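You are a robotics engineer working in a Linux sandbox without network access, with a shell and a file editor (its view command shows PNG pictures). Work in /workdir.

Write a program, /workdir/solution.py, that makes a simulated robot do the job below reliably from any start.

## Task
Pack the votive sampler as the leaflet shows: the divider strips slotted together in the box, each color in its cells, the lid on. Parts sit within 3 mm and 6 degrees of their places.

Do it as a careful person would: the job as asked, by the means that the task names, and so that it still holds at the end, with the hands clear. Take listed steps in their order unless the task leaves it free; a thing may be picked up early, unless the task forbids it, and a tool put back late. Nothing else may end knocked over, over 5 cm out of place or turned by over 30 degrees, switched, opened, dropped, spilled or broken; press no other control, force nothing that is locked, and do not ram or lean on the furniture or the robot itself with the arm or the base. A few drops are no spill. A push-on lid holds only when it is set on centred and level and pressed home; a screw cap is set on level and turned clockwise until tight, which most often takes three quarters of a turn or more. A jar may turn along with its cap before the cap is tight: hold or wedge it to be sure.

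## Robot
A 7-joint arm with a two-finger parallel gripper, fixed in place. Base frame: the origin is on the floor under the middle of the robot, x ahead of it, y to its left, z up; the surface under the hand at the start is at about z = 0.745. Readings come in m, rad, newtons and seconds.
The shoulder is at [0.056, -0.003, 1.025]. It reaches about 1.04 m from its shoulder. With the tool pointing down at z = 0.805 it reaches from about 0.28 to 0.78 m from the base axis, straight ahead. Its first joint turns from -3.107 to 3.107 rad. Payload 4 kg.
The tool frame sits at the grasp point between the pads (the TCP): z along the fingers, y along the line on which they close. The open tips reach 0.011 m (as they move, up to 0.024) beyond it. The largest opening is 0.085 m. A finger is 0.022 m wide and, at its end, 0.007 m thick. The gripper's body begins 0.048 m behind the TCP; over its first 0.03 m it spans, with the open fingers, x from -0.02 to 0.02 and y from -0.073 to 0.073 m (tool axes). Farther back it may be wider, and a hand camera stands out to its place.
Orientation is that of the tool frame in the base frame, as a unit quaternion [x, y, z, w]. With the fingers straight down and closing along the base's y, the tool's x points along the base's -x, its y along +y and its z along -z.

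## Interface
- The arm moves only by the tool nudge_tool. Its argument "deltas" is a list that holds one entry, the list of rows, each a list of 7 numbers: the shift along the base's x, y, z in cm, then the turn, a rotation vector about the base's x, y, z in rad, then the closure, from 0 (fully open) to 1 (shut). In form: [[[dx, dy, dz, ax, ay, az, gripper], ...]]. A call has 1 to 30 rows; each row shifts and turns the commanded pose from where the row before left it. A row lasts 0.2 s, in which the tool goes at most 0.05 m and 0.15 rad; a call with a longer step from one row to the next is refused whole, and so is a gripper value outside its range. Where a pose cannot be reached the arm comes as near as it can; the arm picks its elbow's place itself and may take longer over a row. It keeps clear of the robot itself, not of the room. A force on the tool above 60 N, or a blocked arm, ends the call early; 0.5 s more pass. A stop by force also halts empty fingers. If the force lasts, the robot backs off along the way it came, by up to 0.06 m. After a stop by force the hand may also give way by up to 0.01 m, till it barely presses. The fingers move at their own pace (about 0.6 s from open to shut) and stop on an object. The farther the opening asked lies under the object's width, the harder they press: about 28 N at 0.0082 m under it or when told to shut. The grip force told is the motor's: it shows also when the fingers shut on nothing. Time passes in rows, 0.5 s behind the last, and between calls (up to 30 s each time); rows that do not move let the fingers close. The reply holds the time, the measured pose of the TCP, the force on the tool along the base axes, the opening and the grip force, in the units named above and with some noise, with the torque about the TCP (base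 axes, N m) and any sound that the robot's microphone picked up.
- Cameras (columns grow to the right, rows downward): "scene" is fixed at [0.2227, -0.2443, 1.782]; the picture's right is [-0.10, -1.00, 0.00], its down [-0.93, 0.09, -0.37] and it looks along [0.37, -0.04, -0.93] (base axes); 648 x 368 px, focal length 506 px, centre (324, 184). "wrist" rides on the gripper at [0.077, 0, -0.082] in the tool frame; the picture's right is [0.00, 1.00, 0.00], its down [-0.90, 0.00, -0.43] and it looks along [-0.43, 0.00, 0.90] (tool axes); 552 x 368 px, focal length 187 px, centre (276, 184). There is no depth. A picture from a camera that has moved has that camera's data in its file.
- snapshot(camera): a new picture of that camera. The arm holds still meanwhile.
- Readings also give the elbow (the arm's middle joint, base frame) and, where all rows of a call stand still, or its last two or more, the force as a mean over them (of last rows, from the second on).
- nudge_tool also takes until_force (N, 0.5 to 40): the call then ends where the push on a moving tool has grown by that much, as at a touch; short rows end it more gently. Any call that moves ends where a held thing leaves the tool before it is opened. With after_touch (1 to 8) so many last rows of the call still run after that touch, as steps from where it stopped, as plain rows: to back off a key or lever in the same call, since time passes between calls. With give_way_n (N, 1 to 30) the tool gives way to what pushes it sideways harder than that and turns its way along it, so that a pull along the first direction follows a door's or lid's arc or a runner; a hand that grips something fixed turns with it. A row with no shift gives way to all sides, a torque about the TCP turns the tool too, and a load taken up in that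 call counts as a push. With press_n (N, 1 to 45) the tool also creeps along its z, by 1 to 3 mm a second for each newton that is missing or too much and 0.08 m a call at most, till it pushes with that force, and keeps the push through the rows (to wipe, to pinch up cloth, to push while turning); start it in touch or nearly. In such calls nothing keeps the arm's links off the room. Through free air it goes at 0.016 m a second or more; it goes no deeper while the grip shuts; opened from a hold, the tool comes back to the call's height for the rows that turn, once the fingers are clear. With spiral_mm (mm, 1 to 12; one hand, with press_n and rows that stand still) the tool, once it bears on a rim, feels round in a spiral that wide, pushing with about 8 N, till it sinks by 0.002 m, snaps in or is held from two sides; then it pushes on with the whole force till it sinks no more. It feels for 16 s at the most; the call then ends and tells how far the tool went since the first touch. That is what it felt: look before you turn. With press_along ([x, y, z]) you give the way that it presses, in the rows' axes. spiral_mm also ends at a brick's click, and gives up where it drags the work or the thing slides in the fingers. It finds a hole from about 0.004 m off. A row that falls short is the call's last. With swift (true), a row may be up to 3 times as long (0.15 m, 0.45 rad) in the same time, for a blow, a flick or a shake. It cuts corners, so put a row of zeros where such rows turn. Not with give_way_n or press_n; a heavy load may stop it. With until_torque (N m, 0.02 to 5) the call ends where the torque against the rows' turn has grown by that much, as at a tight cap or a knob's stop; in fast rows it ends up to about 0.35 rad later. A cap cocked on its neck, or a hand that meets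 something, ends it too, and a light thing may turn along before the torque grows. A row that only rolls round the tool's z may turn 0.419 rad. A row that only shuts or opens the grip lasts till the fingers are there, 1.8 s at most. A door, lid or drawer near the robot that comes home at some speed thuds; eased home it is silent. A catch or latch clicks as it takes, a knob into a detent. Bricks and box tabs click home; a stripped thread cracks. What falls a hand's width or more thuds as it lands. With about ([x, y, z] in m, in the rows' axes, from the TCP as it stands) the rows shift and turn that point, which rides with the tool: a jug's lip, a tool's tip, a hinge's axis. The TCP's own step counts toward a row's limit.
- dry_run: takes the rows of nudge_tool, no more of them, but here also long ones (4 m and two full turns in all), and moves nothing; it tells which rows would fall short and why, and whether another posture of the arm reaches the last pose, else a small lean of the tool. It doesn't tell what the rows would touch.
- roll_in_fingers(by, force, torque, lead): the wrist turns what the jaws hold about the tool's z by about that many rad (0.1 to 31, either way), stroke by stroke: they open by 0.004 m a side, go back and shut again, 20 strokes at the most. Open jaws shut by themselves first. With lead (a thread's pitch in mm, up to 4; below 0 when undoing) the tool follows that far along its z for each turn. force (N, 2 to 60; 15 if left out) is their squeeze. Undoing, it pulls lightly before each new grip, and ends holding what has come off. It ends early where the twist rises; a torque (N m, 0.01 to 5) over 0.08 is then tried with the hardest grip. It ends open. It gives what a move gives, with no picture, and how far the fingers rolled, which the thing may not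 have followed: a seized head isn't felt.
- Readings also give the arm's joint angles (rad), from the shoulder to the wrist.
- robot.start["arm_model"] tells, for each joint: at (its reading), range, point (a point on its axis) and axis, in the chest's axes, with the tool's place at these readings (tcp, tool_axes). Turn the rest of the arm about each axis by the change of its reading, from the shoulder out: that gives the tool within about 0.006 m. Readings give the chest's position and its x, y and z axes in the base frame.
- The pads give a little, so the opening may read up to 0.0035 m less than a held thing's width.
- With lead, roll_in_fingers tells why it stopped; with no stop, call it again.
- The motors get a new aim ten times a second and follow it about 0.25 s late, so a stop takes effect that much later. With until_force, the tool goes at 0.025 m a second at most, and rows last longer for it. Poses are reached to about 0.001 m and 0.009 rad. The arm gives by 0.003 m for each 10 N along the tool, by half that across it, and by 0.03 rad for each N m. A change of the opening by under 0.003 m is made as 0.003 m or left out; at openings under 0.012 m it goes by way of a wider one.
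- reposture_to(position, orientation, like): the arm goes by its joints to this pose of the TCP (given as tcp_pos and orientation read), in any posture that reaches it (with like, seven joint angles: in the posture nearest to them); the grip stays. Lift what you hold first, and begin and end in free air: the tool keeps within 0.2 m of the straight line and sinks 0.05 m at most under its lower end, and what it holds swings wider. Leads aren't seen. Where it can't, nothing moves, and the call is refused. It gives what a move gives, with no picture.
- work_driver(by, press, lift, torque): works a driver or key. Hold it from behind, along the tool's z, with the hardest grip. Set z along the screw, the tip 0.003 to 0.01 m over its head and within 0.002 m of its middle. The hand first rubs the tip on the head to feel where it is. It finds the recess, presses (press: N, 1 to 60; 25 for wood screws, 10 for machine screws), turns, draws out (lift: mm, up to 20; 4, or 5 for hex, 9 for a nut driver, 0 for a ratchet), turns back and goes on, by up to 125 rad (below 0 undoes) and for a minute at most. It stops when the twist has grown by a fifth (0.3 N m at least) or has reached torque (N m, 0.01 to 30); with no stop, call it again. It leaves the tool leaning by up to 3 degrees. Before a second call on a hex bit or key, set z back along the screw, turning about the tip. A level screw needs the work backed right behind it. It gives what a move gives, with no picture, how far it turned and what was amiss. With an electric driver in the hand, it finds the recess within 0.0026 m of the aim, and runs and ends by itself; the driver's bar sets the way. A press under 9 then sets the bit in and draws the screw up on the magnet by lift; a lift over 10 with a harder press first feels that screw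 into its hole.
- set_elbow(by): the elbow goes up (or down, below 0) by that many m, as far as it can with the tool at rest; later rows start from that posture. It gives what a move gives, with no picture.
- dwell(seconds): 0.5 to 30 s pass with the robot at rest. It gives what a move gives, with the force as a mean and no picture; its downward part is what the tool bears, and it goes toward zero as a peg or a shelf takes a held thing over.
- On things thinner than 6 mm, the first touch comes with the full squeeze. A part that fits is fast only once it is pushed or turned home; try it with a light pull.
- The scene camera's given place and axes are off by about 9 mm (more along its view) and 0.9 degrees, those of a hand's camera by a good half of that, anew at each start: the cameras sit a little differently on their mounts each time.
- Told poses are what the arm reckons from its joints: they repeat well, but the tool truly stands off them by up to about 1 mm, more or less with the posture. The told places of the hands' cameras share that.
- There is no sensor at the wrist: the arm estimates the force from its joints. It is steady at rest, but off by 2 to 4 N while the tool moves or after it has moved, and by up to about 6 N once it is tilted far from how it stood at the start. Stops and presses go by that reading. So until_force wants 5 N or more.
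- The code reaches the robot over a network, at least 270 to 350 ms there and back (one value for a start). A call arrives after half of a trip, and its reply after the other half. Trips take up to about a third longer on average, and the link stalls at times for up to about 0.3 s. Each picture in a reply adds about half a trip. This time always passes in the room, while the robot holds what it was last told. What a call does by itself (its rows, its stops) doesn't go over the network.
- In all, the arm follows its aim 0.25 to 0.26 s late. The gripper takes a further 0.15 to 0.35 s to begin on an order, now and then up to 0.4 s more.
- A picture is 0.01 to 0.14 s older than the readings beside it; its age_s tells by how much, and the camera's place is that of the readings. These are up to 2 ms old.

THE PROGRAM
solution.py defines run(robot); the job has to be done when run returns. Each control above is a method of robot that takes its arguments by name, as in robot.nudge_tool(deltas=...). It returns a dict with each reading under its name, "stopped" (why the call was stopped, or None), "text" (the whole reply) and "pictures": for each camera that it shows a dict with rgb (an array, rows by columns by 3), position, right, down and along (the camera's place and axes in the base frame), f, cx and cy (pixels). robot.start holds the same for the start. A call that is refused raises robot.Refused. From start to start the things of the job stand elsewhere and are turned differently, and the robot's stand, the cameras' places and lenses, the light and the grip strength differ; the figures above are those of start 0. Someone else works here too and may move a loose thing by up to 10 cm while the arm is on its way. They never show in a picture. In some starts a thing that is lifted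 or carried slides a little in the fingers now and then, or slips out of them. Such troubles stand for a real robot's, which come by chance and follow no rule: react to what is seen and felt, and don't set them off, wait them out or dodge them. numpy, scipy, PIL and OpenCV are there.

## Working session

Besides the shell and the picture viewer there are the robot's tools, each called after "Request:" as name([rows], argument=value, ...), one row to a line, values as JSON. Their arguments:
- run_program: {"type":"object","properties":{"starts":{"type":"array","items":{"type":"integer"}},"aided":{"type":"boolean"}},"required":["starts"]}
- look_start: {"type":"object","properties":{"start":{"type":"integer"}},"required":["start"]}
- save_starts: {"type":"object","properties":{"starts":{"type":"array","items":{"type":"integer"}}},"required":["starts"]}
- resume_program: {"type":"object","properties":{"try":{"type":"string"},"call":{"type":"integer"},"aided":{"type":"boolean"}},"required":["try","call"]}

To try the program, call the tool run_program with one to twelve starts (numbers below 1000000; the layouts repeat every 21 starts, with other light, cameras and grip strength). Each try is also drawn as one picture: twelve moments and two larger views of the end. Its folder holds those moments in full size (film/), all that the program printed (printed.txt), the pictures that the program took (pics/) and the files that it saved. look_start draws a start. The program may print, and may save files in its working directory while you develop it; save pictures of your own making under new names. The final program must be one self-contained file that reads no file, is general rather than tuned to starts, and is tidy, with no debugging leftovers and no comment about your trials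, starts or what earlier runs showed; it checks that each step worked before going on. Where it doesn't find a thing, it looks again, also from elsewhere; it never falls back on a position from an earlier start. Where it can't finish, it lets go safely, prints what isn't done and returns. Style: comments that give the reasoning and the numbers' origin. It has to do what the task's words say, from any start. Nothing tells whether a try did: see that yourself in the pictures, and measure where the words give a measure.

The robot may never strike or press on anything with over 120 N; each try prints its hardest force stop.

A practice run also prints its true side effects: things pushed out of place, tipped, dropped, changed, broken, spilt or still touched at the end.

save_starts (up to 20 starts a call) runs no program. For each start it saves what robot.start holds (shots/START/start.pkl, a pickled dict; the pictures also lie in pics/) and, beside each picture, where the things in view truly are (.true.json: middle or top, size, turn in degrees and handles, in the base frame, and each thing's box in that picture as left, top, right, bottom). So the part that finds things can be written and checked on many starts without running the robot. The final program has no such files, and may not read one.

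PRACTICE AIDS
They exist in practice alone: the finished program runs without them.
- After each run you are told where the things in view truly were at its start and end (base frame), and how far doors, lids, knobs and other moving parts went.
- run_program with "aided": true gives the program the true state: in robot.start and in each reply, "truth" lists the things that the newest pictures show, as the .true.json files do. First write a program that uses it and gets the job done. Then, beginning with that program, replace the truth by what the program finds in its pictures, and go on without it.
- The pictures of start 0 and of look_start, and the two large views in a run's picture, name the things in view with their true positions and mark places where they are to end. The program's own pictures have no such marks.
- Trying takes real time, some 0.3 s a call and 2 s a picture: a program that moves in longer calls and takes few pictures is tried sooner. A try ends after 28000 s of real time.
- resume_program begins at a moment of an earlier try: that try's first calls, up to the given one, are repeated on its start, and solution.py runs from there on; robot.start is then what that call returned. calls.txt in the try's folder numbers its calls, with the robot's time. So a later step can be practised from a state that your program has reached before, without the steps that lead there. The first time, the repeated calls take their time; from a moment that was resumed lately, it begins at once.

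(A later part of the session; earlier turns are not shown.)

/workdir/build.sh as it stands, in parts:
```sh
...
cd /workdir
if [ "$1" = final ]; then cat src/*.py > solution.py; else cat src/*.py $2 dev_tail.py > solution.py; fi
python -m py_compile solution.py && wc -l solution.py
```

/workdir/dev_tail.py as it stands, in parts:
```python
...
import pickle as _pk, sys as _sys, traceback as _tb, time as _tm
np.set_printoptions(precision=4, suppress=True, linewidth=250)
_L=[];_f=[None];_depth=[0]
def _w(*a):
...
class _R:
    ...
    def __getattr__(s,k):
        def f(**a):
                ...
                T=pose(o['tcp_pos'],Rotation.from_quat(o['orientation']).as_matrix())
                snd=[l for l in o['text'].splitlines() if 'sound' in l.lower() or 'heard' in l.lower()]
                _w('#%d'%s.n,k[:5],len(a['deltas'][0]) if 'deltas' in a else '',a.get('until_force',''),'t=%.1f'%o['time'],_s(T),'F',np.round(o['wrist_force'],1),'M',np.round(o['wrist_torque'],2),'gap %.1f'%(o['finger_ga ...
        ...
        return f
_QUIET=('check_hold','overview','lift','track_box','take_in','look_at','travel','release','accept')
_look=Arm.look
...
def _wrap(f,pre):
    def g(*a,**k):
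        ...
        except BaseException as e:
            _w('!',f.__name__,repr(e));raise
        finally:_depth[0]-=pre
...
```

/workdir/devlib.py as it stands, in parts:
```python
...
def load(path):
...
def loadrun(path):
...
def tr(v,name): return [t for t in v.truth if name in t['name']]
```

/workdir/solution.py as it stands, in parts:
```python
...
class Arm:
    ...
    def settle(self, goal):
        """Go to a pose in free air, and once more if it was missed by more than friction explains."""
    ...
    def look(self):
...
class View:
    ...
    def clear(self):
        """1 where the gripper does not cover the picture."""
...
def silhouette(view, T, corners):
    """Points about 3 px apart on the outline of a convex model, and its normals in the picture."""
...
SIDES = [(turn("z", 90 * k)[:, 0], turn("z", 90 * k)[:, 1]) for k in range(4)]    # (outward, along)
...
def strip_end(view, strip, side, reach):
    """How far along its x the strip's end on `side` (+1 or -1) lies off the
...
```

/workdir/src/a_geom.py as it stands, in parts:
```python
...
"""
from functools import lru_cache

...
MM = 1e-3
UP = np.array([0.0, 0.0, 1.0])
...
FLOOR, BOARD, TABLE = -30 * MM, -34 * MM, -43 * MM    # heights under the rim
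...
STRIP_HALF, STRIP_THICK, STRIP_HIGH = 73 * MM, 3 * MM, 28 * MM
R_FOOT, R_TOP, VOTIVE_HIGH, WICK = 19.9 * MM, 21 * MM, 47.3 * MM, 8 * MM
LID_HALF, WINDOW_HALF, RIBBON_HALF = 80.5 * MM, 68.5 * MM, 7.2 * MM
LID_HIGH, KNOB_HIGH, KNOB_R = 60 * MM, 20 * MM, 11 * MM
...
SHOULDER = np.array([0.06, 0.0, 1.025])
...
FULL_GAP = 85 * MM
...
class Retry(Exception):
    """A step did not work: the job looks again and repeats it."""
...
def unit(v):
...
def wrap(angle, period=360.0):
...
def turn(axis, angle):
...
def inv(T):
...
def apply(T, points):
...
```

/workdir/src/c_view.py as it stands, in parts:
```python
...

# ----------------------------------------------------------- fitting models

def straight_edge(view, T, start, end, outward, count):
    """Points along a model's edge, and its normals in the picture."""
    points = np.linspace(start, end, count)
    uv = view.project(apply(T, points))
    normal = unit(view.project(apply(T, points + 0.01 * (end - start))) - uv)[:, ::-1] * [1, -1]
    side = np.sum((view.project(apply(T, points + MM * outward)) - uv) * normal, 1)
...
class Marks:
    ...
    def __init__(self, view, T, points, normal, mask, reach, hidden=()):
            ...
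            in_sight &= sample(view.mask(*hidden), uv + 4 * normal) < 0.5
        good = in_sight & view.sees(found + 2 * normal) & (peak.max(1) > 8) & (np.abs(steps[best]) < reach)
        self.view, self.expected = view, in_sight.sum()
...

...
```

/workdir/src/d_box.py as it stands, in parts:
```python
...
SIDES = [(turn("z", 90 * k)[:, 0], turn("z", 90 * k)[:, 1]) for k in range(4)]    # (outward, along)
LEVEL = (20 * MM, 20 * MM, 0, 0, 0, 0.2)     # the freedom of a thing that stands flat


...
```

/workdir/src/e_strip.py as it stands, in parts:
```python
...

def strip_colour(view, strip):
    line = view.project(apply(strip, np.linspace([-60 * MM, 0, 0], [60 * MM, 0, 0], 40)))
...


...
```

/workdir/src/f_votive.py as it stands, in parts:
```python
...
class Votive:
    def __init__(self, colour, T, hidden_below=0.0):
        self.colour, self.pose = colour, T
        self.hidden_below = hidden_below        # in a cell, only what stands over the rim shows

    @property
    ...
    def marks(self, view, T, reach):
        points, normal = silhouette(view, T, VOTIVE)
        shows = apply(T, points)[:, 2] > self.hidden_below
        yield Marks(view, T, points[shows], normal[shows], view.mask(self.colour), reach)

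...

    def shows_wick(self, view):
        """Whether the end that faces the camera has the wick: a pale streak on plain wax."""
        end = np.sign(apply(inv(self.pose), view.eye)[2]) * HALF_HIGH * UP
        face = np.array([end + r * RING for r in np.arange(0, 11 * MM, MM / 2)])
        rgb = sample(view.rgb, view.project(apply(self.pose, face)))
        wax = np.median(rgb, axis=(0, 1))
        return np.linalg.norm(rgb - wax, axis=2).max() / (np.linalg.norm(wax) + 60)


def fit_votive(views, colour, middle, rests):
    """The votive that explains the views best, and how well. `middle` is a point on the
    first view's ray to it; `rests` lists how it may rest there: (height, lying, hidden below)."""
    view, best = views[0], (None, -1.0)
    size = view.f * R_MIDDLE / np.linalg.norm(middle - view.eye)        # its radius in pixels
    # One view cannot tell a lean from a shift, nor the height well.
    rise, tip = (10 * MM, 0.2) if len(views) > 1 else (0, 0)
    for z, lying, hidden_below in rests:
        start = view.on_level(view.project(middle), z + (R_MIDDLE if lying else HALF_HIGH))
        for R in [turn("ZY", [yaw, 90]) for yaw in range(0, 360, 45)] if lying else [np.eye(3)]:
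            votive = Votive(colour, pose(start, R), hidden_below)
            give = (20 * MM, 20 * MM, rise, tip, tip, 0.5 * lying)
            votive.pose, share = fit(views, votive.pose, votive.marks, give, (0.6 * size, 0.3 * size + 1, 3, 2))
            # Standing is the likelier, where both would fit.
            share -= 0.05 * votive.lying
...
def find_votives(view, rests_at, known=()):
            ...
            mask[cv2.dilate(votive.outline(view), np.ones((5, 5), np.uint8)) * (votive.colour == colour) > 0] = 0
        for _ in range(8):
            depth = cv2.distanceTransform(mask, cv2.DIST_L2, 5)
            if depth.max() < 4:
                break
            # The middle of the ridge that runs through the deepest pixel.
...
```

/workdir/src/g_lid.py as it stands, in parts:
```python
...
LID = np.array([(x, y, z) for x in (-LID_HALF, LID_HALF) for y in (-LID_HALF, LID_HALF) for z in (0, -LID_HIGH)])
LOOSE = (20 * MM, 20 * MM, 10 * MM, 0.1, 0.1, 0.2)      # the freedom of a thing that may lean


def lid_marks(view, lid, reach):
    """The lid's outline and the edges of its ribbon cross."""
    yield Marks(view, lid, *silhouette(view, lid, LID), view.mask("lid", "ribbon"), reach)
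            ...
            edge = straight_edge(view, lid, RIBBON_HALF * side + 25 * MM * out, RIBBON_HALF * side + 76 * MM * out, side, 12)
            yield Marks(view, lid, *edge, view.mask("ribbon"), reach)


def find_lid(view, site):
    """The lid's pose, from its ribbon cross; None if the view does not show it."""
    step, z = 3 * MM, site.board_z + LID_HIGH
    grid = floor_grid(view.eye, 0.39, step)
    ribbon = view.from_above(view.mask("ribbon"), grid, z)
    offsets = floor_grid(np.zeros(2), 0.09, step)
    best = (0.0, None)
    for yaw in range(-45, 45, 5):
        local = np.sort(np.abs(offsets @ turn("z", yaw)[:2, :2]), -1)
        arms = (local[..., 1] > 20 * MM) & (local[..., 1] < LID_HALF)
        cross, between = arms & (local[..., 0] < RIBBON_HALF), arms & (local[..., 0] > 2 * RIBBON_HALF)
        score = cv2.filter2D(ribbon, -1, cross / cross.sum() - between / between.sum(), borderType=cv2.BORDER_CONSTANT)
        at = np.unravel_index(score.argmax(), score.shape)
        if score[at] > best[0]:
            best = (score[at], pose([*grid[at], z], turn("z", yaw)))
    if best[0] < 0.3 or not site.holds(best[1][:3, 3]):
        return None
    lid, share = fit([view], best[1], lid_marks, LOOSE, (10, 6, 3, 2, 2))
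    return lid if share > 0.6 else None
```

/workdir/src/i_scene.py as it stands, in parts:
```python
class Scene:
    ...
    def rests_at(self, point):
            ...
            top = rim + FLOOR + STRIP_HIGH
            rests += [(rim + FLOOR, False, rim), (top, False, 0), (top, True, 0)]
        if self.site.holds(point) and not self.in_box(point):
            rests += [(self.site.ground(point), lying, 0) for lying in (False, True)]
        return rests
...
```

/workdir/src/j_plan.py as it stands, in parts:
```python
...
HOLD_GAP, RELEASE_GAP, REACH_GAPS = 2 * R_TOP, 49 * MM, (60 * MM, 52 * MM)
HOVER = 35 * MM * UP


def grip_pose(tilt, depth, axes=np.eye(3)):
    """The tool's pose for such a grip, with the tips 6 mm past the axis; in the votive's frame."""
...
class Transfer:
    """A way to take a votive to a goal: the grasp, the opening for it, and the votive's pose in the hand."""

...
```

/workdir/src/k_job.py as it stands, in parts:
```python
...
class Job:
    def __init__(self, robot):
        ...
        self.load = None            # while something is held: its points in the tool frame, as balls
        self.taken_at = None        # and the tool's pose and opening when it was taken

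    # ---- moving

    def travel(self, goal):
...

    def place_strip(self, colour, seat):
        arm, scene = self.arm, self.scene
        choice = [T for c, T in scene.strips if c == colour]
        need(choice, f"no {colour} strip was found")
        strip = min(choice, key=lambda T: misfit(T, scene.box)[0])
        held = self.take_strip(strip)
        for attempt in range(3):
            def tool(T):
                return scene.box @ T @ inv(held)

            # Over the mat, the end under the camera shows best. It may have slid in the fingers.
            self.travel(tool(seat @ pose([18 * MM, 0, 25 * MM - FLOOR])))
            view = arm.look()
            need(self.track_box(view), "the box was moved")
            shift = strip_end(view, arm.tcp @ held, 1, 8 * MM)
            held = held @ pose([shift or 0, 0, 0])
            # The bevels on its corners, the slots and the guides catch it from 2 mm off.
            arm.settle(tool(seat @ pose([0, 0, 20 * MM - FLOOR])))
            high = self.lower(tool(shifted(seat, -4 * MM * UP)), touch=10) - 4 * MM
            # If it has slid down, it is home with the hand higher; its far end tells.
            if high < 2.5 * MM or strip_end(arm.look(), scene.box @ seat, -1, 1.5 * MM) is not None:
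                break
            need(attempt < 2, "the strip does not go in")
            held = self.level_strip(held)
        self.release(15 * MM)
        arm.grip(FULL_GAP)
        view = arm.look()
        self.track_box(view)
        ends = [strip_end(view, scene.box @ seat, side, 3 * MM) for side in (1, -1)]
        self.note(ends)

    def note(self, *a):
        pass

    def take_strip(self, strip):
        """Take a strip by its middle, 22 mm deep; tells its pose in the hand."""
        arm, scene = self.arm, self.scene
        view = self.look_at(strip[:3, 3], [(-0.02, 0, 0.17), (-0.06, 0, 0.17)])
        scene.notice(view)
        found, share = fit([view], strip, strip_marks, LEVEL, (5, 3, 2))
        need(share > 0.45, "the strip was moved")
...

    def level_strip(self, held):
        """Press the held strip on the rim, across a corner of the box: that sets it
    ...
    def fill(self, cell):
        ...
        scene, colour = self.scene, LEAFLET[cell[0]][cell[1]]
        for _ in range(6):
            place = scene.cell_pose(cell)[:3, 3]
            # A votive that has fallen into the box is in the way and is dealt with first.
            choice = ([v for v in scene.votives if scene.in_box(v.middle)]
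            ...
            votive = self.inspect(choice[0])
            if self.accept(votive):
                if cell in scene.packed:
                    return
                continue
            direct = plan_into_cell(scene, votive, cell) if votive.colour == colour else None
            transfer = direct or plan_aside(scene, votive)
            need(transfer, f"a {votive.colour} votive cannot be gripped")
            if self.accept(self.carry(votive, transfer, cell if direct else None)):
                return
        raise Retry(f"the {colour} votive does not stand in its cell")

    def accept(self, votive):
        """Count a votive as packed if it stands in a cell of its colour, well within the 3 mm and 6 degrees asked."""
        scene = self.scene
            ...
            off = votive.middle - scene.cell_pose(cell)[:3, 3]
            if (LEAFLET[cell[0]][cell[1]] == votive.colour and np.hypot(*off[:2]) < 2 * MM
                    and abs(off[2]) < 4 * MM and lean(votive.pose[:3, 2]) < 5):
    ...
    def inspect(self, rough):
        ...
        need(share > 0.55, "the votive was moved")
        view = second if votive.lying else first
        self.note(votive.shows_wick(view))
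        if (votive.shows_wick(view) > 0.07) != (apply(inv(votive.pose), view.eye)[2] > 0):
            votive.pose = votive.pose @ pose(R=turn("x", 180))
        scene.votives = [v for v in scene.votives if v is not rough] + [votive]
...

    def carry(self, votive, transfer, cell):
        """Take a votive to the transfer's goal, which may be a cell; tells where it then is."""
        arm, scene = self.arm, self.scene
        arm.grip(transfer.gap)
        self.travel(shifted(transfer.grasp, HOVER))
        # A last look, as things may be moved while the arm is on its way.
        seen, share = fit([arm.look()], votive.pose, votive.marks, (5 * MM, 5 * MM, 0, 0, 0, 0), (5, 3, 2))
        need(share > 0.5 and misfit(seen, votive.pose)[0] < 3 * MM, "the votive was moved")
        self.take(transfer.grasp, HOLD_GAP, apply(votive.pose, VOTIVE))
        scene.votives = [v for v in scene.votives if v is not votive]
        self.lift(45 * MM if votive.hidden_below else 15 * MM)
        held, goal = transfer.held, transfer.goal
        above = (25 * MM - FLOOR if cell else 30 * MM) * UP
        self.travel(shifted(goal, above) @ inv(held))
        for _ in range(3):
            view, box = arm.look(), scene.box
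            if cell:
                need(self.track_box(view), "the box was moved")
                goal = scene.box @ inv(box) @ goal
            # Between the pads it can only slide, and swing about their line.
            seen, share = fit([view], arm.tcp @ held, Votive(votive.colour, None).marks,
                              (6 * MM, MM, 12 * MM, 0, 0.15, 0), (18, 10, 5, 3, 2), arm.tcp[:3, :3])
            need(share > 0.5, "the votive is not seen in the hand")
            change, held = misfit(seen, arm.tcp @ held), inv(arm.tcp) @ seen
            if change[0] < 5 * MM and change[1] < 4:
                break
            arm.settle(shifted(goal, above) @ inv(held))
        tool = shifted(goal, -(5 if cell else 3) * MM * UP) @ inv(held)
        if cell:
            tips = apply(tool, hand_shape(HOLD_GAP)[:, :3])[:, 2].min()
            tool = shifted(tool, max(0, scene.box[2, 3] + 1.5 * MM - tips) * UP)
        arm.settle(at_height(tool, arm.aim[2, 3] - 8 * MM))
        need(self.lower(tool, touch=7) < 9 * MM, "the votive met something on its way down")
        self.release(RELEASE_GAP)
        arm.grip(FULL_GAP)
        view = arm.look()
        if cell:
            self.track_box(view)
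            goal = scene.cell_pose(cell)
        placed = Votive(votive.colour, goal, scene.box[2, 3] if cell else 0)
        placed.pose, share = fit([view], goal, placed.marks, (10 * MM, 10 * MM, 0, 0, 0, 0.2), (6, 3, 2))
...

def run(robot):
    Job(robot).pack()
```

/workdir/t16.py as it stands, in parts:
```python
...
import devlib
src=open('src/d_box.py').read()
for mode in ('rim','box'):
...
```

View /workdir/pics/a.png

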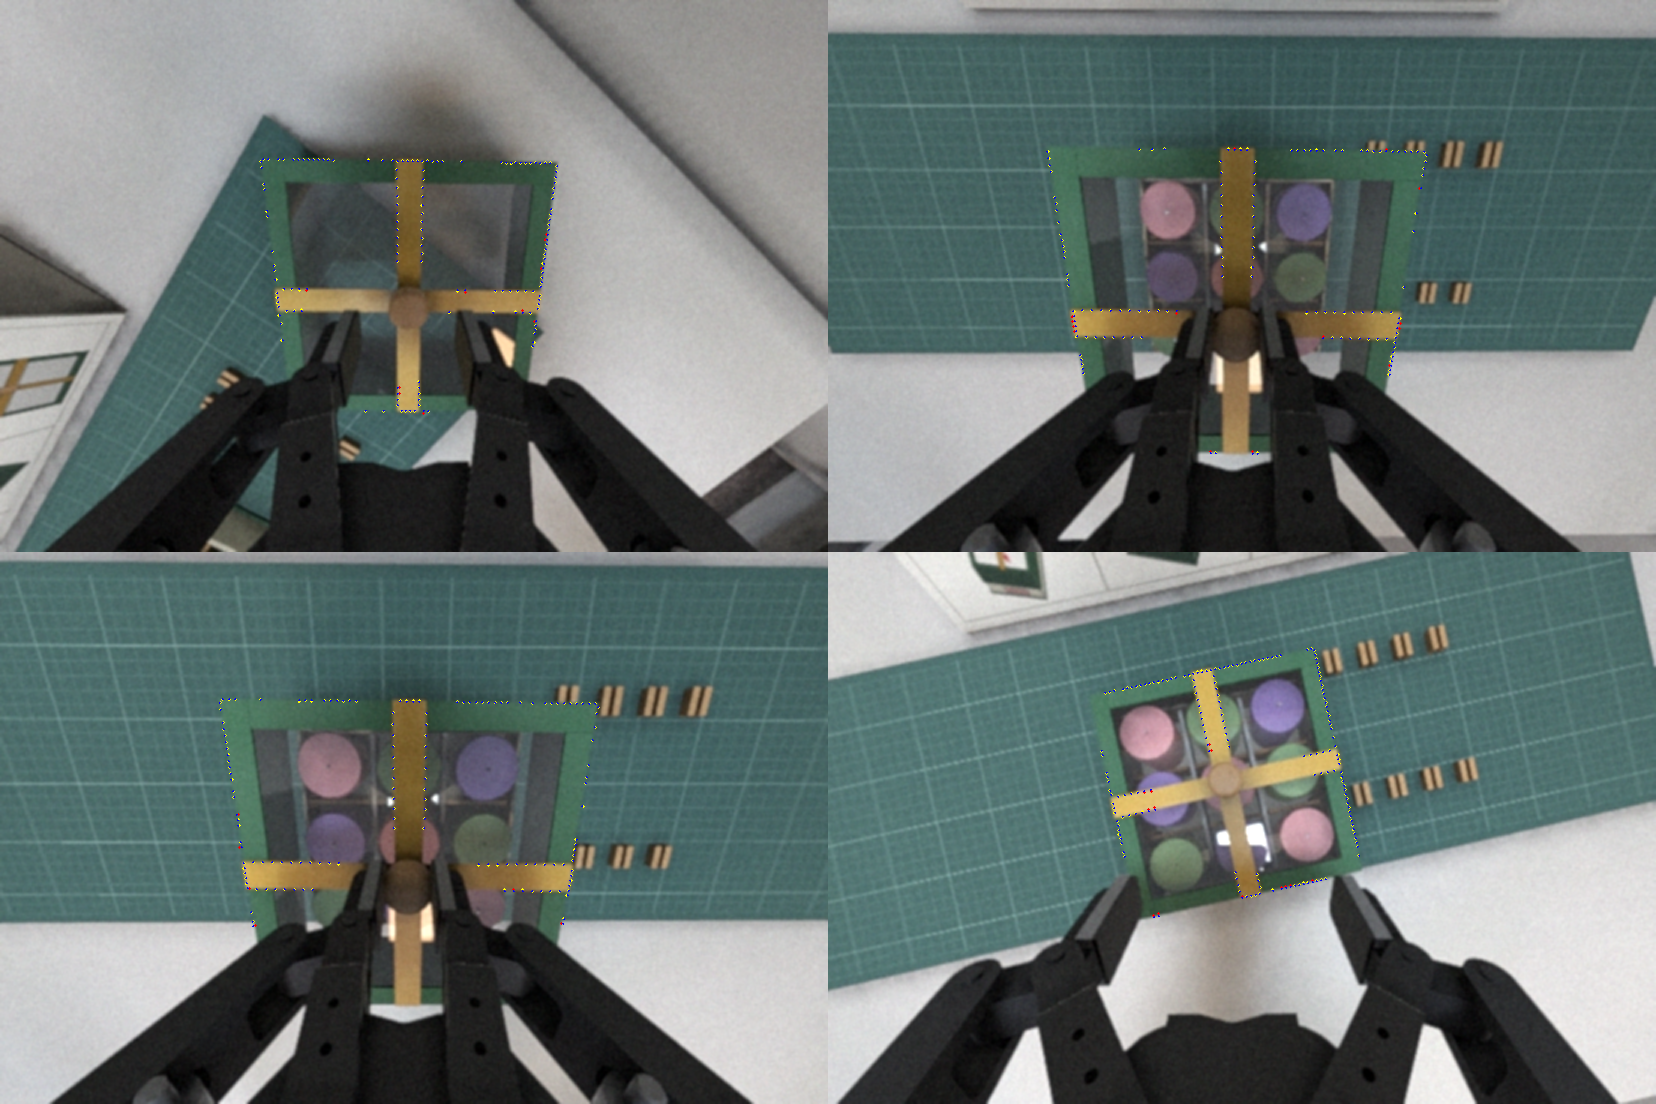

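```bash
cd /workdir && grep -h "note  (" runs/008*/dev.log | tr -d ' ' | tr '\n' ' '; echo; grep -h "note  [0-9]" runs/008*/dev.log | awk '{print $3}' | sort -n | tr '\n' ' '; echo
python - <<'E'
p='src/g_lid.py';s=open(p).read()
s=s.replace('''    """The lid's outline and the edges of its ribbon cross."""''','''    """The lid's outline, and the edges of its window and of its ribbon cross, which looks brown in the shade."""''')
s=s.replace('''            yield Marks(view, lid, *edge, view.mask("ribbon"), reach)
''','''            yield Marks(view, lid, *edge, view.mask("ribbon", "brown"), reach)
            edge = straight_edge(view, lid, WINDOW_HALF * out + 12 * MM * side, WINDOW_HALF * out + 62 * MM * side, -out, 12)
            yield Marks(view, lid, *edge, view.mask("lid"), min(reach, 6))
''')
open(p,'w').write(s)
p='src/c_view.py';s=open(p).read()
s=s.replace("(peak.max(1) > 8)","(peak.max(1) > 5)")
open(p,'w').write(s)
E
cat > t19.py <<'E'
from t18 import *
ims=[]
for d in sorted(glob.glob('runs/008*')):
    cam,V=loadrun(d+'/log.pkl');txt=open(d+'/dev.log').read()
    F=re.findall(r'< fit \(v(\d+)\) T\[(.*?)\] lid_marks = \(T\[(.*?)\],(.*?)\)',txt)
    for f in F[-4:]:
        v=V[int(f[0])];T,sh=fit([v],TT(f[1]),lid_marks,LOOSE,(8,4,2,2));t=tr(v,'lid')[0];M=list(lid_marks(v,T,2))
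        g=lambda M:'%d/%d %.2f+-%.2f'%(sum(len(m.points) for m in M),sum(m.expected for m in M),np.concatenate([m.errors(T) for m in M]).mean(),np.concatenate([m.errors(T) for m in M]).std())
        print(d[-2:],f[0],np.round(T[:3,3]*1e3-np.array([*t['centre'][:2],t['foot_top_z'][0]+.06])*1e3,1),'lean %.1f'%lean(T[:3,2]),'sh %.2f'%sh,g(M[:1]),'|',g(M[1::2]),'|',g(M[2::2]))
E
python t19.py
```

```text
>note(0.0006558,-0.000164) >note(0.0006844,-0.003448) >note(-0.001809,-0.0005885) >note(-0.00149,-0.0005533) >note(0.0005369,-9.69e-06) >note(0.000457,-0.003332) >note(-0.001671,-0.0005435) >note(-0.001567,-0.0007475) >note(0.0007665,-0.0007325) >note(0.0008283,-0.000186) >note(-0.0008812,-0.0005843) >note(-0.001371,-0.0009095) >note(0.0005919,0.0002049) >note(0.0005729,-0.0001683) >note(-0.001779,-0.0007737) >note(-0.001531,-0.0006335) 
0.0789 0.09498 0.09906 0.1003 0.1004 0.1009 0.1018 0.1031 0.1061 0.1175 0.1196 0.1206 0.1209 0.1284 0.1322 0.1352 0.1411 0.1432 0.1484 0.1596 0.1653 0.1689 0.173 0.1736 0.2023 0.2045 0.2083 0.2098 0.2135 0.2181 0.2182 0.2214 0.2285 0.2481 0.2532 0.2559 0.2707 0.2755 0.3274 0.3868 0.3886 0.393 0.4123 0.4375 0.5877 0.6494 
t0 80 [-0.5  0.2 -0.7] lean 0.1 sh 0.94 168/186 0.26+-0.33 | 67/67 -0.12+-0.10 | 76/76 0.39+-0.44
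t0 81 [-0.3  0.4  0.2] lean 0.6 sh 0.90 144/165 0.09+-0.39 | 49/49 0.00+-0.28 | 66/69 0.07+-0.41
t0 82 [-1.3 -0.5 -0. ] lean 0.1 sh 0.89 149/165 0.13+-0.55 | 49/49 -0.15+-0.30 | 68/68 0.23+-0.49
t0 85 [-0.6  0.1 -0.4] lean 0.4 sh 0.87 167/203 0.10+-0.42 | 96/96 -0.02+-0.28 | 88/95 0.16+-0.30
t1 80 [ 0.1 -0.   0.3] lean 0.5 sh 0.91 144/162 0.18+-0.41 | 86/86 -0.07+-0.27 | 62/66 0.32+-0.50
t1 81 [-0.1 -0.2  0.9] lean 0.2 sh 0.88 126/153 0.15+-0.62 | 84/85 0.02+-0.33 | 56/56 0.23+-0.26
t1 82 [-0.6 -0.7  1.2] lean 0.5 sh 0.91 129/153 0.15+-0.49 | 85/85 0.02+-0.27 | 56/56 0.24+-0.37
t1 85 [0.3 0.3 0.6] lean 0.3 sh 0.85 152/181 0.13+-0.45 | 93/96 -0.06+-0.28 | 82/96 0.19+-0.38
t2 70 [0.  0.8 0.5] lean 0.1 sh 0.95 154/167 0.13+-0.39 | 77/77 0.08+-0.07 | 68/68 0.14+-0.43
t2 71 [0.  0.3 1. ] lean 0.2 sh 0.91 140/155 0.10+-0.53 | 67/67 0.12+-0.27 | 57/61 0.19+-0.33
t2 72 [0.6 1.3 0.6] lean 0.2 sh 0.90 138/155 0.12+-0.47 | 67/67 0.19+-0.27 | 55/60 0.29+-0.13
t2 75 [0.4 1.3 0.7] lean 0.3 sh 0.87 165/195 0.16+-0.41 | 96/96 0.10+-0.19 | 82/96 0.19+-0.21
t3 109 [-1.2  0.1  1.3] lean 0.2 sh 0.93 135/147 0.29+-0.32 | 67/67 0.10+-0.12 | 61/63 0.33+-0.30
t3 110 [-1.5  0.3  1.4] lean 0.2 sh 0.93 142/153 0.09+-0.40 | 62/62 0.03+-0.14 | 56/61 0.20+-0.11
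t3 111 [-1.3  0.   0.9] lean 0.2 sh 0.94 142/153 0.11+-0.31 | 63/63 0.05+-0.11 | 56/61 0.20+-0.12
t3 114 [-1.7  0.6  1.3] lean 0.1 sh 0.98 196/199 0.17+-0.39 | 96/96 0.05+-0.19 | 96/96 0.21+-0.20
```

```bash
cd /workdir && cat > t20.py <<'E'
from t18 import *
def score(v,T,off=0):
    end=np.sign(apply(inv(T),v.eye)[2])
    eye=apply(inv(T),v.eye);side=unit(np.cross(eye,UP)+1e-9)*off
    logs=np.log(v.rgb+20)
    spot=np.linalg.norm(cv2.GaussianBlur(logs,(0,0),0.5)-cv2.medianBlur(logs,5) if mode==0 else logs-cv2.blur(logs,(7,7)) if mode==1 else cv2.GaussianBlur(logs,(0,0),0.7)-cv2.GaussianBlur(logs,(0,0),2),axis=2)
    pts=[end*(HALF_HIGH+h)*UP+r*RING+side for h in np.arange(0,WICK*(0.5 if off else 1),MM) for r in np.arange(0,3*MM,MM/2)]
    return sample(spot,v.project(apply(T,np.array(pts)))).max()
D=[]
for d in sorted(glob.glob('runs/008*')):
    cam,V=loadrun(d+'/log.pkl');txt=open(d+'/dev.log').read()
    for a,b,T in re.findall(r'< fit_votive \(v(\d+),v(\d+)\).*?= \(\w+?T\[(.*?)\]',txt): D.append((V[int(a)],V[int(b)],TT(T)))
for mode in (0,1,2):
    S=np.array([[score(a,T),score(b,T),score(a,T,.011),score(b,T,.011)] for a,b,T in D if lean(T[:3,2])<20])
    print(mode,'wick min first/second/max',S[:,0].min(),S[:,1].min(),np.sort(S[:,:2].max(1))[:4],'null max',np.sort(S[:,2:].max(1))[-4:])
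E
python t20.py
```

```text
0 wick min first/second/max 0.028354876 0.08477945 [0.1327 0.1373 0.1572 0.1679] null max [0.0391 0.0433 0.0439 0.051 ]
1 wick min first/second/max 0.049246185 0.11414438 [0.1926 0.2008 0.2283 0.2286] null max [0.061  0.063  0.0645 0.0659]
2 wick min first/second/max 0.031835873 0.07233022 [0.1123 0.123  0.1308 0.1317] null max [0.0347 0.0351 0.0362 0.0369]
```

```bash
cd /workdir && cp -r src src_v1 && python - <<'E'
p='src/f_votive.py';s=open(p).read()
a=s.index('    def shows_wick');b=s.index('def fit_votive')
s=s[:a]+'''    def shows_wick(self, view):
        """Whether the end that faces the camera has the wick: a speck on plain wax.

        Its contrast is 0.19 or more from aslant; that of the camera's grain stays under 0.07."""
        end = np.sign(apply(inv(self.pose), view.eye)[2]) * UP
        near = np.array([(HALF_HIGH + h) * end + r * RING for h in np.arange(0, WICK, MM) for r in np.arange(0, 4 * MM, MM / 2)])
        logs = np.log(view.rgb + 20)
        specks = np.linalg.norm(logs - cv2.blur(logs, (7, 7)), axis=2)
        return sample(specks, view.project(apply(self.pose, near))).max() > 0.11


'''+s[b:]
s=s.replace('''            give = (20 * MM, 20 * MM, rise, tip, tip, 0.5 * lying)
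            votive.pose, share = fit(views, votive.pose, votive.marks, give, (0.6 * size, 0.3 * size + 1, 3, 2))
''','''            reaches = (0.6 * size, 0.3 * size + 1, 3, 2)
            votive.pose, share = fit(views, votive.pose, votive.marks, (20 * MM, 20 * MM, 0, 0, 0, 0.5 * lying), reaches)
            # Two views also tell whether it is propped up on something. Slight leans are only noise.
            if len(views) > 1:
                loose, better = fit(views, votive.pose, votive.marks, (*LOOSE[:3], 0.2, 0.2, 0.5 * lying), reaches)
                if better > share + 0.1 or (better > share - 0.03 and lying):
                    votive.pose, share = loose, better
''')
s=s.replace('''    # One view cannot tell a lean from a shift, nor the height well.
    rise, tip = (10 * MM, 0.2) if len(views) > 1 else (0, 0)
''','')
open(p,'w').write(s)

p='src/g_lid.py';s=open(p).read()
s=s.replace("LOOSE = (20 * MM, 20 * MM, 10 * MM, 0.1, 0.1, 0.2)      # the freedom of a thing that may lean\n","")
a=s.index('def find_lid')
s=s[:a]+'''def find_lid(view, site):
    """The lid's pose, from its ribbon cross; None if the view does not show it."""
    step = 3 * MM
    grid = floor_grid(view.eye, 0.39, step)
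    offsets = floor_grid(np.zeros(2), 0.09, step)
    # It stands on the mat or the table, unless it has been dropped on the box.
    for z in site.board_z + LID_HIGH + np.array([0, 25, 50]) * MM:
        ribbon = view.from_above(view.mask("ribbon"), grid, z)
        best = (0.0, None)
        for yaw in range(-45, 45, 5):
            local = np.sort(np.abs(offsets @ turn("z", yaw)[:2, :2]), -1)
            arms = (local[..., 1] > 20 * MM) & (local[..., 1] < LID_HALF)
            cross, beside = arms & (local[..., 0] < RIBBON_HALF), arms & (local[..., 0] > 2 * RIBBON_HALF)
            score = cv2.filter2D(ribbon, -1, cross / cross.sum() - beside / beside.sum(), borderType=cv2.BORDER_CONSTANT)
            at = np.unravel_index(score.argmax(), score.shape)
            if score[at] > best[0]:
                best = (score[at], pose([*grid[at], z], turn("z", yaw)))
        if best[0] > 0.25 and site.holds(best[1][:3, 3]):
            lid, share = fit([view], best[1], lid_marks, LOOSE, (14, 10, 6, 3, 2, 2))
            if share > 0.65:
                return lid
    return None
'''
open(p,'w').write(s)

p='src/d_box.py';s=open(p).read()
s=s.replace("LEVEL = (20 * MM, 20 * MM, 0, 0, 0, 0.2)     # the freedom of a thing that stands flat\n","")
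open(p,'w').write(s)
p='src/c_view.py';s=open(p).read()
s=s.replace('''fitting models

''','''fitting models

LEVEL = (20 * MM, 20 * MM, 0, 0, 0, 0.2)                # the freedom of a thing that stands flat (m, rad)
LOOSE = (20 * MM, 20 * MM, 10 * MM, 0.1, 0.1, 0.2)      # and of one that may lean


''')
open(p,'w').write(s)

p='src/e_strip.py';s=open(p).read()
s=s.replace('''def strip_colour''','''def divider_marks(colour, view, strip, reach):
    """The far side of a strip's upper edge, against the floor of the box, which is less red or less bright."""
    away = -np.sign(apply(inv(strip), view.eye)[1]) * np.array([0, 1, 0])
    ends = [STRIP_THICK / 2 * away + [x, 0, 0] for x in (-60 * MM, 60 * MM)]
    mask = view.mask("brown") if colour == "brown" else view.rgb[..., 2] / 60
    yield Marks(view, strip, *straight_edge(view, strip, *ends, away, 40), mask, reach)


def strip_colour''')
open(p,'w').write(s)
E
cat > t21.py <<'E'
from t18 import *
from functools import partial
for d in sorted(glob.glob('runs/008*')):
    cam,V=loadrun(d+'/log.pkl');txt=open(d+'/dev.log').read()
    o=[]
    for a,b,c,mid,T in re.findall(r'< fit_votive \(v(\d+),v(\d+)\) (\w+) \[(.*?)\] = \(\w+?T\[(.*?)\]',txt):
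        box=TT(re.search(r'< calibrate.* = T\[(.*?)\]',txt).group(1));sc=Scene(V[:3],box)
        mid=P(mid);v,sh=fit_votive([V[int(a)],V[int(b)]],c,mid,sc.rests_at(mid))
        t=min(tr(V[int(a)],'votive'),key=lambda t:np.linalg.norm(np.array(t['centre'])-mid))
        o.append('%s %.2f %.0f %d%d'%(np.round((v.middle-t['centre'])*1e3,1),sh,lean(v.pose[:3,2]),v.shows_wick(V[int(a)]),v.shows_wick(V[int(b)])))
    print(d[-2:],' '.join(o))
E
python t21.py
```

```text
t0 [-1.2 -0.2 -2.5] 0.99 0 11 [-1.   0.2 -2.5] 0.99 0 11 [-1.2 -0.3 -2.5] 1.00 0 11 [-1.4  0.4 -2.5] 0.98 0 11 [-1.4 -0.1 -2.5] 0.96 0 11 [-1.  -0.3 -2.5] 1.00 0 11 [-1.4  0.  -2.5] 0.97 0 11 [-1.2 -0.4 -2.5] 0.99 0 11 [-1.3  0.4 -2.5] 0.99 0 11 [-1.4 -0.1 -2.5] 1.00 0 11 [-0.7 -0.3 -2.5] 0.92 0 11
t1 [-0.  -0.1 -1.7] 0.99 0 01 [-0.2  0.2 -1.7] 1.00 0 11 [-0.2  0.  -1.7] 0.99 0 11 [-0.2 -0.1 -1.7] 1.00 0 11 [-0.4  0.1 -1.7] 1.00 0 11 [-0.  -0.1 -1.7] 0.96 0 11 [ 0.2 -0.3 -1.7] 0.93 0 11 [-0.1 -0.  -1.7] 0.96 0 11 [-1.8  0.3 -0.6] 0.91 96 11 [-0.7 -0.5 -1.7] 1.00 0 01 [-0.8  0.3 -1.7] 0.94 0 11
t2 [-0.2  0.7 -2.5] 0.98 0 11 [-0.3  0.9 -2.5] 0.98 0 11 [-0.2  1.  -2.5] 1.00 0 11 [-0.2  1.  -2.5] 0.96 0 11 [-0.4  1.  -2.5] 1.00 0 11 [ 0.   1.2 -2.5] 0.93 0 11 [-0.3  1.3 -2.5] 0.88 0 11 [-0.4  1.2 -2.5] 0.95 0 11 [-0.1  0.2 -2.5] 0.85 0 11
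t3 [-1.5  0.1 -1.2] 0.96 0 01 [-1.2  0.2 -1.2] 0.97 0 11 [-1.   0.4 -1.2] 1.00 0 11 [-1.1 -0.1 -1.2] 1.00 0 11 [-0.6 -0.1 -1.2] 0.97 0 11 [-1.4  0.2 -1.2] 0.98 0 11 [-0.6  0.1 -1.2] 0.98 0 11 [-1.2 -0.4 -1.2] 0.96 0 11 [ 0.8 -4.3 -3.7] 0.88 12 11 [-1.7 -0.6 -1.2] 0.92 0 11 [-1.  -5.  -3.3] 0.88 13 11 [-1.8 -0.2 -1.2] 0.89 0 11 [-1.3 -0.8 -1.2] 0.98 0 11 [-1.2 -0.1 -1.2] 0.96 0 11 [-1.2 -0.1 -1.2] 0.94 0 11
```

```bash
cd /workdir && python - <<'E'
p='src/f_votive.py';s=open(p).read()
s=s.replace('''    def __init__(self, colour, T, hidden_below=0.0):
        self.colour, self.pose = colour, T
        self.hidden_below = hidden_below        # in a cell, only what stands over the rim shows
''','''    def __init__(self, colour, T, in_cell=False):
        self.colour, self.pose, self.in_cell = colour, T, in_cell
''')
s=s.replace('''        points, normal = silhouette(view, T, VOTIVE)
        shows = apply(T, points)[:, 2] > self.hidden_below
''','''        """Its outline; in a cell, the neighbours may hide all but the top."""
        points, normal = silhouette(view, T, VOTIVE)
        shows = points @ T[2, :3] > (HALF_HIGH - 4 * MM if self.in_cell else -1)
''')
s=s.replace("(height, lying, hidden below)","(height, lying, in a cell)").replace("for z, lying, hidden_below in rests","for z, lying, in_cell in rests").replace("pose(start, R), hidden_below)","pose(start, R), in_cell)")
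s=s.replace('''                loose, better = fit(views, votive.pose, votive.marks, (*LOOSE[:3], 0.2, 0.2, 0.5 * lying), reaches)''','''                tip = 0 if in_cell else 0.2
                loose, better = fit(views, votive.pose, votive.marks, (*LOOSE[:3], tip, tip, 0.5 * lying), reaches)''')
open(p,'w').write(s)
p='src/i_scene.py';s=open(p).read()
s=s.replace("(height, lying, hidden below)","(height, lying, in a cell)").replace("[(rim + FLOOR, False, rim), (top, False, 0), (top, True, 0)]","[(rim + FLOOR, False, True), (top, False, False), (top, True, False)]").replace("lying, 0) for lying","lying, False) for lying")
open(p,'w').write(s)
p='src/j_plan.py';s=open(p).read()
s=s.replace("votive.hidden_below","votive.in_cell").replace("def grip_pose(tilt, depth, axes=np.eye(3)):","def grip_pose(tilt, depth):")
s=s.rstrip()+'''


def plan_lid(scene):
    """The least awkward way to take the lid by its knob and set it on the box, by any quarter turn."""
    lid, obstacles = scene.lid, scene.obstacles(scene.lid)
    seats = [scene.box @ pose(LID_SEAT, turn("z", 90 * quarter)) for quarter in range(4)]
    options = []
    for tilt in range(0, 50, 5):
        # The tool's axis meets the knob's 7 mm under its top, and the fingertips' lowest corner stays 2 mm over the lid.
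        R = hand(0, tilt)
        past = (KNOB_HIGH - 9 * MM - 11 * MM * R[2, 0]) / -R[2, 2]
        grip = pose((KNOB_HIGH - 7 * MM) * UP + (past - tip_reach(2 * KNOB_R)) * R[:, 2], R)
        for held in (inv(pose(R=turn("z", spin)) @ grip) for spin in range(0, 360, 15)):
            grasp = lid @ inv(held)
            if tool_fits(grasp, [KNOB_GAP], obstacles, 2 * MM) and reachable(shifted(grasp, 2 * HOVER), 5 * MM):
                options += [Transfer(grasp, KNOB_GAP, held, seat) for seat in seats
                            if tool_fits(seat @ inv(held), [KNOB_GAP], obstacles, 2 * MM)]
    return min(options, key=lambda t: awkwardness(t.grasp) + awkwardness(t.goal @ inv(t.held)), default=None)


def plan_strip(strip, obstacles):
    """A grasp on the middle of a standing strip, 22 of its 28 mm deep, and the opening for it."""
    # At a tilt of 3 degrees the camera is right over the strip's end, where sliding down does not shift it.
    return next(((grasp, gap * MM) for gap in (18, 13) for x in (0, -8, 8, -12, 12) for tilt in (3, 6, 9, 12, 16, 22)
                 for grasp in [strip @ pose([x * MM, 0, 0], hand(0, tilt)) @ pose([0, 0, 22 * MM - tip_reach(0)])]
                 if tool_fits(grasp, [gap * MM], obstacles, 2 * MM)), None)
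'''
s=s.replace("HOVER = 35 * MM * UP\n","KNOB_GAP = 45 * MM\nLID_SEAT = (FLOOR + LID_HIGH) * UP      # the lid comes to rest on a ledge, level with the box's floor\nHOVER = 35 * MM * UP\n")
s=s.replace("A way to take a votive to a goal: the grasp, the opening for it, and the votive's pose","A way to take a thing to a goal: the grasp, the opening for it, and the thing's pose")
open(p,'w').write(s)

p='src/a_geom.py';s=open(p).read()
s=s.replace("from functools import lru_cache","from functools import lru_cache, partial")
open(p,'w').write(s)

p='src/k_job.py';s=open(p).read()
s=s.replace('''        self.taken_at = None        # and the tool's pose and opening when it was taken
''','''        self.taken_at = None        # and the tool's pose and opening when it was taken
        self.seated = 0             # how many strips are in the box
        self.closed = False
''')
a=s.index('    def place_strip');b=s.index('    def level_strip')
s=s[:a]+'''    def place_strip(self, colour, seat):
        arm, scene = self.arm, self.scene
        choice = [T for c, T in scene.strips if c == colour]
        need(choice, f"no {colour} strip was found")
        held = self.take_strip(min(choice, key=lambda T: misfit(T, scene.box)[0]))

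        def tool(T):
            return scene.box @ T @ inv(held)

        for attempt in range(3):
            # Over the mat, the end under the camera shows best. It may have slid in the fingers.
            self.travel(tool(seat @ pose([18 * MM, 0, 25 * MM - FLOOR])))
            view = arm.look()
            need(self.track_box(view), "the box was moved")
            held = held @ pose([strip_end(view, arm.tcp @ held, 1, 8 * MM) or 0, 0, 0])
            # The bevels on its corners, the slots and the guides catch it from 2 mm off.
            arm.settle(tool(seat @ pose([0, 0, 20 * MM - FLOOR])))
            high = self.lower(tool(shifted(seat, -4 * MM * UP)), touch=10) - 4 * MM
            # If it has slid down, it is home with the hand higher; its far end tells.
            if high < 2.5 * MM or strip_end(arm.look(), scene.box @ seat, -1, 1.5 * MM) is not None:
                break
            need(attempt < 2, "the strip does not go in")
            held = self.level_strip(held)
        self.release(15 * MM)
        need(self.strip_sits(colour, seat), f"the {colour} strip does not sit in its place")

    def strip_sits(self, colour, seat):
        """Look at a strip's place from aslant, where standing too high shows as a shift to the side."""
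        scene = self.scene
        place = scene.box @ seat
        offsets = sorted((apply(place, [-0.02, y, 0.15]) - place[:3, 3] for y in (-0.06, 0.06)), key=lambda offset: offset[0])
        view = self.look_at(place[:3, 3], offsets + [(-0.05, 0.05, 0.17)])
        self.track_box(view)
        place = scene.box @ seat
        seen, share = fit([view], place, partial(divider_marks, colour), (0, 5 * MM, 0, 0, 0, 0.05), (3, 2), place[:3, :3])
        return share > 0.6 and misfit(seen, place)[0] < 2 * MM and misfit(seen, place)[1] < 2

    def take_strip(self, strip):
        """Take a standing strip; tells its pose in the hand."""
        arm, scene = self.arm, self.scene
        view = self.look_at(strip[:3, 3], [(-0.02, 0, 0.17), (-0.06, 0, 0.17)])
        scene.notice(view)
        found, share = fit([view], strip, strip_marks, LEVEL, (5, 3, 2))
        need(share > 0.45, "the strip was moved")
        found = pose(found[:3, 3], turn("z", wrap(bearing(found[:3, 0]), 180)))
        plan = plan_strip(found, scene.obstacles(strip))
        need(plan, "the strip cannot be gripped")
        grasp, gap = plan
        arm.grip(gap)
        self.travel(shifted(grasp, HOVER))
        self.take(grasp, STRIP_THICK, apply(found, [(x, 0, -STRIP_HIGH) for x in np.linspace(-1, 1, 15) * STRIP_HALF]))
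        scene.strips = [other for other in scene.strips if other[1] is not strip]
        # The pads turn it into their plane.
        held = pose((inv(arm.tcp) @ found)[:3, 3] * [1, 0, 1], hand(0, hand_angles(arm.tcp)[1]).T)
        self.lift(20 * MM)
        return held

'''+s[b:]
s=s.replace('''            transfer = direct or plan_aside(scene, votive)
''','''            # One that is just off the middle of its cell is left alone if the fingers find no room.
            if not direct and self.accept(votive, 3 * MM):
                continue
            transfer = direct or plan_aside(scene, votive)
''')
s=s.replace('''        for _ in range(6):
            place = scene.cell_pose(cell)[:3, 3]
''','''        for _ in range(8):
            if cell in scene.packed:
                return
''')
s=s.replace('''            if self.accept(votive):
                if cell in scene.packed:
                    return
                continue
''','''            if self.accept(votive):
                continue
''')
s=s.replace('''            if self.accept(self.carry(votive, transfer, cell if direct else None)):
                return
        raise Retry(f"the {colour} votive does not stand in its cell")''','''            self.accept(self.carry(votive, transfer, cell if direct else None))
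        need(cell in scene.packed, f"the {colour} votive does not stand in its cell")''')
s=s.replace('''    def accept(self, votive):
        """Count a votive as packed if it stands in a cell of its colour, well within the 3 mm and 6 degrees asked."""''','''    def accept(self, votive, within=2.2 * MM):
        """Count a votive as packed if it stands in a cell of its colour. Of the 3 mm
        allowed, 0.8 mm is kept back for the error of the measurement."""''')
s=s.replace("np.hypot(*off[:2]) < 2 * MM","np.hypot(*off[:2]) < within")
s=s.replace('''        view = second if votive.lying else first
        self.note(votive.shows_wick(view))
        if (votive.shows_wick(view) > 0.07) != (apply(inv(votive.pose), view.eye)[2] > 0):
''','''        wick = votive.shows_wick(second) or (not votive.lying and votive.shows_wick(first))
        if wick != (apply(inv(votive.pose), second.eye)[2] > 0):
''')
a=s.index('    def carry');b=s.index('def run(')
s=s[:a]+'''    def carry(self, votive, transfer, cell):
        """Take a votive to the transfer's goal, which may be a cell; tells where it then is."""
        arm, scene = self.arm, self.scene
        self.approach(transfer, votive.pose, votive.marks, "the votive was moved")
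        self.take(transfer.grasp, HOLD_GAP, apply(votive.pose, VOTIVE))
        held = inv(arm.tcp) @ votive.pose
        scene.votives = [v for v in scene.votives if v is not votive]
        self.lift(45 * MM if votive.in_cell else 15 * MM)
        goal, above = transfer.goal, (25 * MM - FLOOR if cell else 30 * MM) * UP
        self.travel(shifted(goal, above) @ inv(held))
        for _ in range(3):
            view, box = arm.look(), scene.box
            if cell:
                need(self.track_box(view), "the box was moved")
                goal = scene.box @ inv(box) @ goal
            before, held = held, self.votive_in_hand(view, votive.colour, held)
            if misfit(before, held)[0] < 5 * MM and misfit(before, held)[1] < 4:
                break
            arm.settle(shifted(goal, above) @ inv(held))
        tool = shifted(goal, -(5 if cell else 3) * MM * UP) @ inv(held)
        if cell:
            tips = apply(tool, hand_shape(HOLD_GAP)[:, :3])[:, 2].min()
            tool = shifted(tool, max(0, scene.box[2, 3] + 1.5 * MM - tips) * UP)
        arm.settle(at_height(tool, arm.aim[2, 3] - 8 * MM))
        need(self.lower(tool, touch=7) < 9 * MM, "the votive met something on its way down")
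        self.release(RELEASE_GAP)
        arm.grip(FULL_GAP)
        view = arm.look()
        if cell:
            self.track_box(view)
            goal = scene.cell_pose(cell)
        placed = Votive(votive.colour, goal, in_cell=cell is not None)
        placed.pose, share = fit([view], goal, placed.marks, (10 * MM, 10 * MM, 0, 0, 0, 0.2 * placed.lying), (6, 3, 2))
        need(share > 0.55, "the votive did not stay where it was put")
        scene.votives.append(placed)
        return placed

    def approach(self, transfer, T, marks, otherwise):
        """Hover over a grasp and take a last look, as things may be moved while the arm is on its way."""
        self.arm.grip(transfer.gap)
        self.travel(shifted(transfer.grasp, HOVER))
        seen, share = fit([self.arm.look()], T, marks, (5 * MM, 5 * MM, 0, 0, 0, 0), (5, 3, 2))
        need(share > 0.5 and misfit(seen, T)[0] < 3 * MM, otherwise)

    def votive_in_hand(self, view, colour, held):
        """Where a held votive has slid to. One view hardly tells a swing between the
        pads from a shift, so a swing is believed only where it fits clearly better."""
        tcp, marks = self.arm.tcp, Votive(colour, None).marks
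        fits = [fit([view], tcp @ held, marks, (2 * MM, MM, 12 * MM, 0, swing, 0), (18, 10, 5, 3, 2), tcp[:3, :3])
                for swing in (0, 0.15)]
        seen, share = fits[int(fits[1][1] > fits[0][1] + 0.1)]
        need(share > 0.5, "the votive is not seen in the hand")
        return inv(tcp) @ seen

    def check_votives(self):
        """Look at all the packed votives once more: a later one may have nudged an earlier."""
        scene = self.scene
        views = [self.look_at(scene.box[:3, 3], [(x, y, 0.19) for x in (-0.01, -0.05)]) for y in (0.03, -0.03)]
        self.track_box(views[1])
        packed, scene.packed = scene.packed, {}
        for votive in packed.values():
            votive.pose, share = fit(views, votive.pose, votive.marks, (5 * MM, 5 * MM, 0, 0, 0, 0), (4, 2, 2))
            if share < 0.5 or not self.accept(votive, 3 * MM):
                scene.votives.append(votive)
        return len(scene.packed) == len(CELLS)

    # ---- lid

    def close_box(self):
        arm, scene = self.arm, self.scene
        if self.measure_lid():
            return
        transfer = plan_lid(scene)
        need(transfer, "the lid cannot be gripped")
        self.approach(transfer, scene.lid, lid_marks, "the lid was moved")
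        skirt = [LID_HALF * (out + s * along) - LID_HIGH * UP for out, along in SIDES for s in np.linspace(-1, 1, 12)]
        self.take(transfer.grasp, 2 * KNOB_R, apply(scene.lid, skirt))
        self.lift(70 * MM if scene.in_box(scene.lid[:3, 3], LID_HALF) else 15 * MM)
        held, goal, scene.lid = transfer.held, transfer.goal, None
        # Its skirt clears the wicks from 56 mm over its seat, and meets the rim at 30 mm.
        self.travel(shifted(goal, 70 * MM * UP) @ inv(held))
        for height in (70 * MM, 40 * MM):
            arm.settle(shifted(goal, height * UP) @ inv(held))
            seen, share = fit([arm.look()], arm.tcp @ held, lid_marks, (6 * MM, 3 * MM, 10 * MM, 0.05, 0.15, 0.05),
                              (16, 8, 4, 2, 2), arm.tcp[:3, :3])
            need(share > 0.6, "the lid is not seen in the hand")
            held = inv(arm.tcp) @ seen
        arm.settle(shifted(goal, 35 * MM * UP) @ inv(held))
        home = shifted(goal, -10 * MM * UP) @ inv(held)
        need(self.lower(home, touch=10) < 25 * MM, "the lid does not go over the rim")
        self.lower(home, touch=20)
        self.release(40 * MM)
        scene.lid = goal
        need(self.measure_lid(), "the lid does not sit on the box")

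    def measure_lid(self):
        """Measure the lid in two close views; tells whether it is on the box as it should be."""
        scene = self.scene
        need(scene.lid is not None, "the lid was not found")
        back = turn("z", bearing(scene.lid[:3, 3] - SHOULDER))
        views = [self.look_at(scene.lid[:3, 3], [back @ [x, y, 0.19] for x in (-0.03, -0.07, -0.11, -0.15)]) for y in (0.04, -0.04)]
        lid = find_lid(views[1], scene.site)
        need(lid is not None, "the lid was moved")
        scene.lid, share = fit(views, lid, lid_marks, LOOSE, (3, 2, 2))
        need(share > 0.6, "the lid was moved")
        # Only over the rim can it sink this low here. It may have drawn the loose box along by the rim's chamfer.
        off = inv(scene.box @ pose(LID_SEAT)) @ scene.lid
        self.closed = np.hypot(*off[:2, 3]) < 10 * MM and abs(off[2, 3]) < 2.5 * MM and lean(off[:3, 2]) < 2
        return self.closed

    # ---- the whole

    def let_go(self):
        """Put back what is held, or else set it down where it is, and get clear."""
        arm = self.arm
        if self.load is not None:
            with suppress(Retry):
                self.lift(max(0, self.scene.box[2, 3] + 70 * MM - apply(arm.tcp, self.load[:, :3])[:, 2].min()))
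                self.travel(shifted(self.taken_at[0], HOVER))
            with suppress(Retry):
                if self.load is not None:
                    self.lower(at_height(arm.aim, self.taken_at[0][2, 3] - 15 * MM), touch=7)
        self.release(min(arm.gap + 10 * MM, FULL_GAP))

    def step(self, again):
        """Do the next thing on the leaflet; `again` if the last attempt at it failed."""
        if self.scene is None:
            self.start()
        elif self.seated < len(SEATS):
            if not (again and self.strip_sits(*SEATS[self.seated])):
                self.place_strip(*SEATS[self.seated])
            self.seated += 1
        elif len(self.scene.packed) < len(CELLS):
            self.fill(next(cell for cell in CELLS if cell not in self.scene.packed))
            self.checked = False
        elif not self.checked:
            self.checked = self.check_votives()
        else:
            self.close_box()

    def pack(self):
        """Work through the leaflet; tells what stood in the way, if anything."""
        failures, trouble = 0, "the steps kept undoing each other"
        for _ in range(60):
            try:
                if failures and self.scene is not None:
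                    self.survey(wide=failures > 1)
                self.step(again=failures > 0)
                failures = 0
            except (Retry, self.arm.robot.Refused) as why:
                failures, trouble = failures + 1, why
                self.let_go()
            if self.closed or failures > 5:
                break
        self.lift(60 * MM)
        return trouble


def run(robot):
    job = Job(robot)
    trouble = job.pack()
    if job.closed:
        print("The sampler is packed.")
    else:
        votives = len(job.scene.packed) if job.scene else 0
        print(f"Not done, as {trouble}: {len(SEATS) - job.seated} strips, "
              f"{len(CELLS) - votives} votives and the lid are not in their places.")
'''
s=s.replace("        self.closed = False\n","        self.checked = False        # whether the full box has been looked over\n        self.closed = False\n",1)
open(p,'w').write(s)
p='src/a_geom.py';s=open(p).read()
s=s.replace("from functools import","from contextlib import suppress\nfrom functools import")
open(p,'w').write(s)
s=open('dev_tail.py').read()
s=s.replace("np.set_printoptions","import warnings;warnings.filterwarnings('ignore',message='Gimbal')\nnp.set_printoptions")
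s=s.replace("'accept')","'accept','step','pack','approach','votive_in_hand')")
s=s.replace("_w('!',f.__name__,repr(e));raise","_w('!',f.__name__,repr(e));(print(f.__name__,_R.me.n,e) if _depth[0]==1 else 0);raise").replace("s.n=0","s.n=0;_R.me=s")
s=s.replace("if 'sound' in l.lower() or 'heard' in l.lower()","if any(w in l.lower() for w in ('sound','heard','thud','click'))")
open('dev_tail.py','w').write(s)
E
./build.sh dev; python -m pyflakes solution.py 2>/dev/null | head
```

```text
1513 solution.py
```

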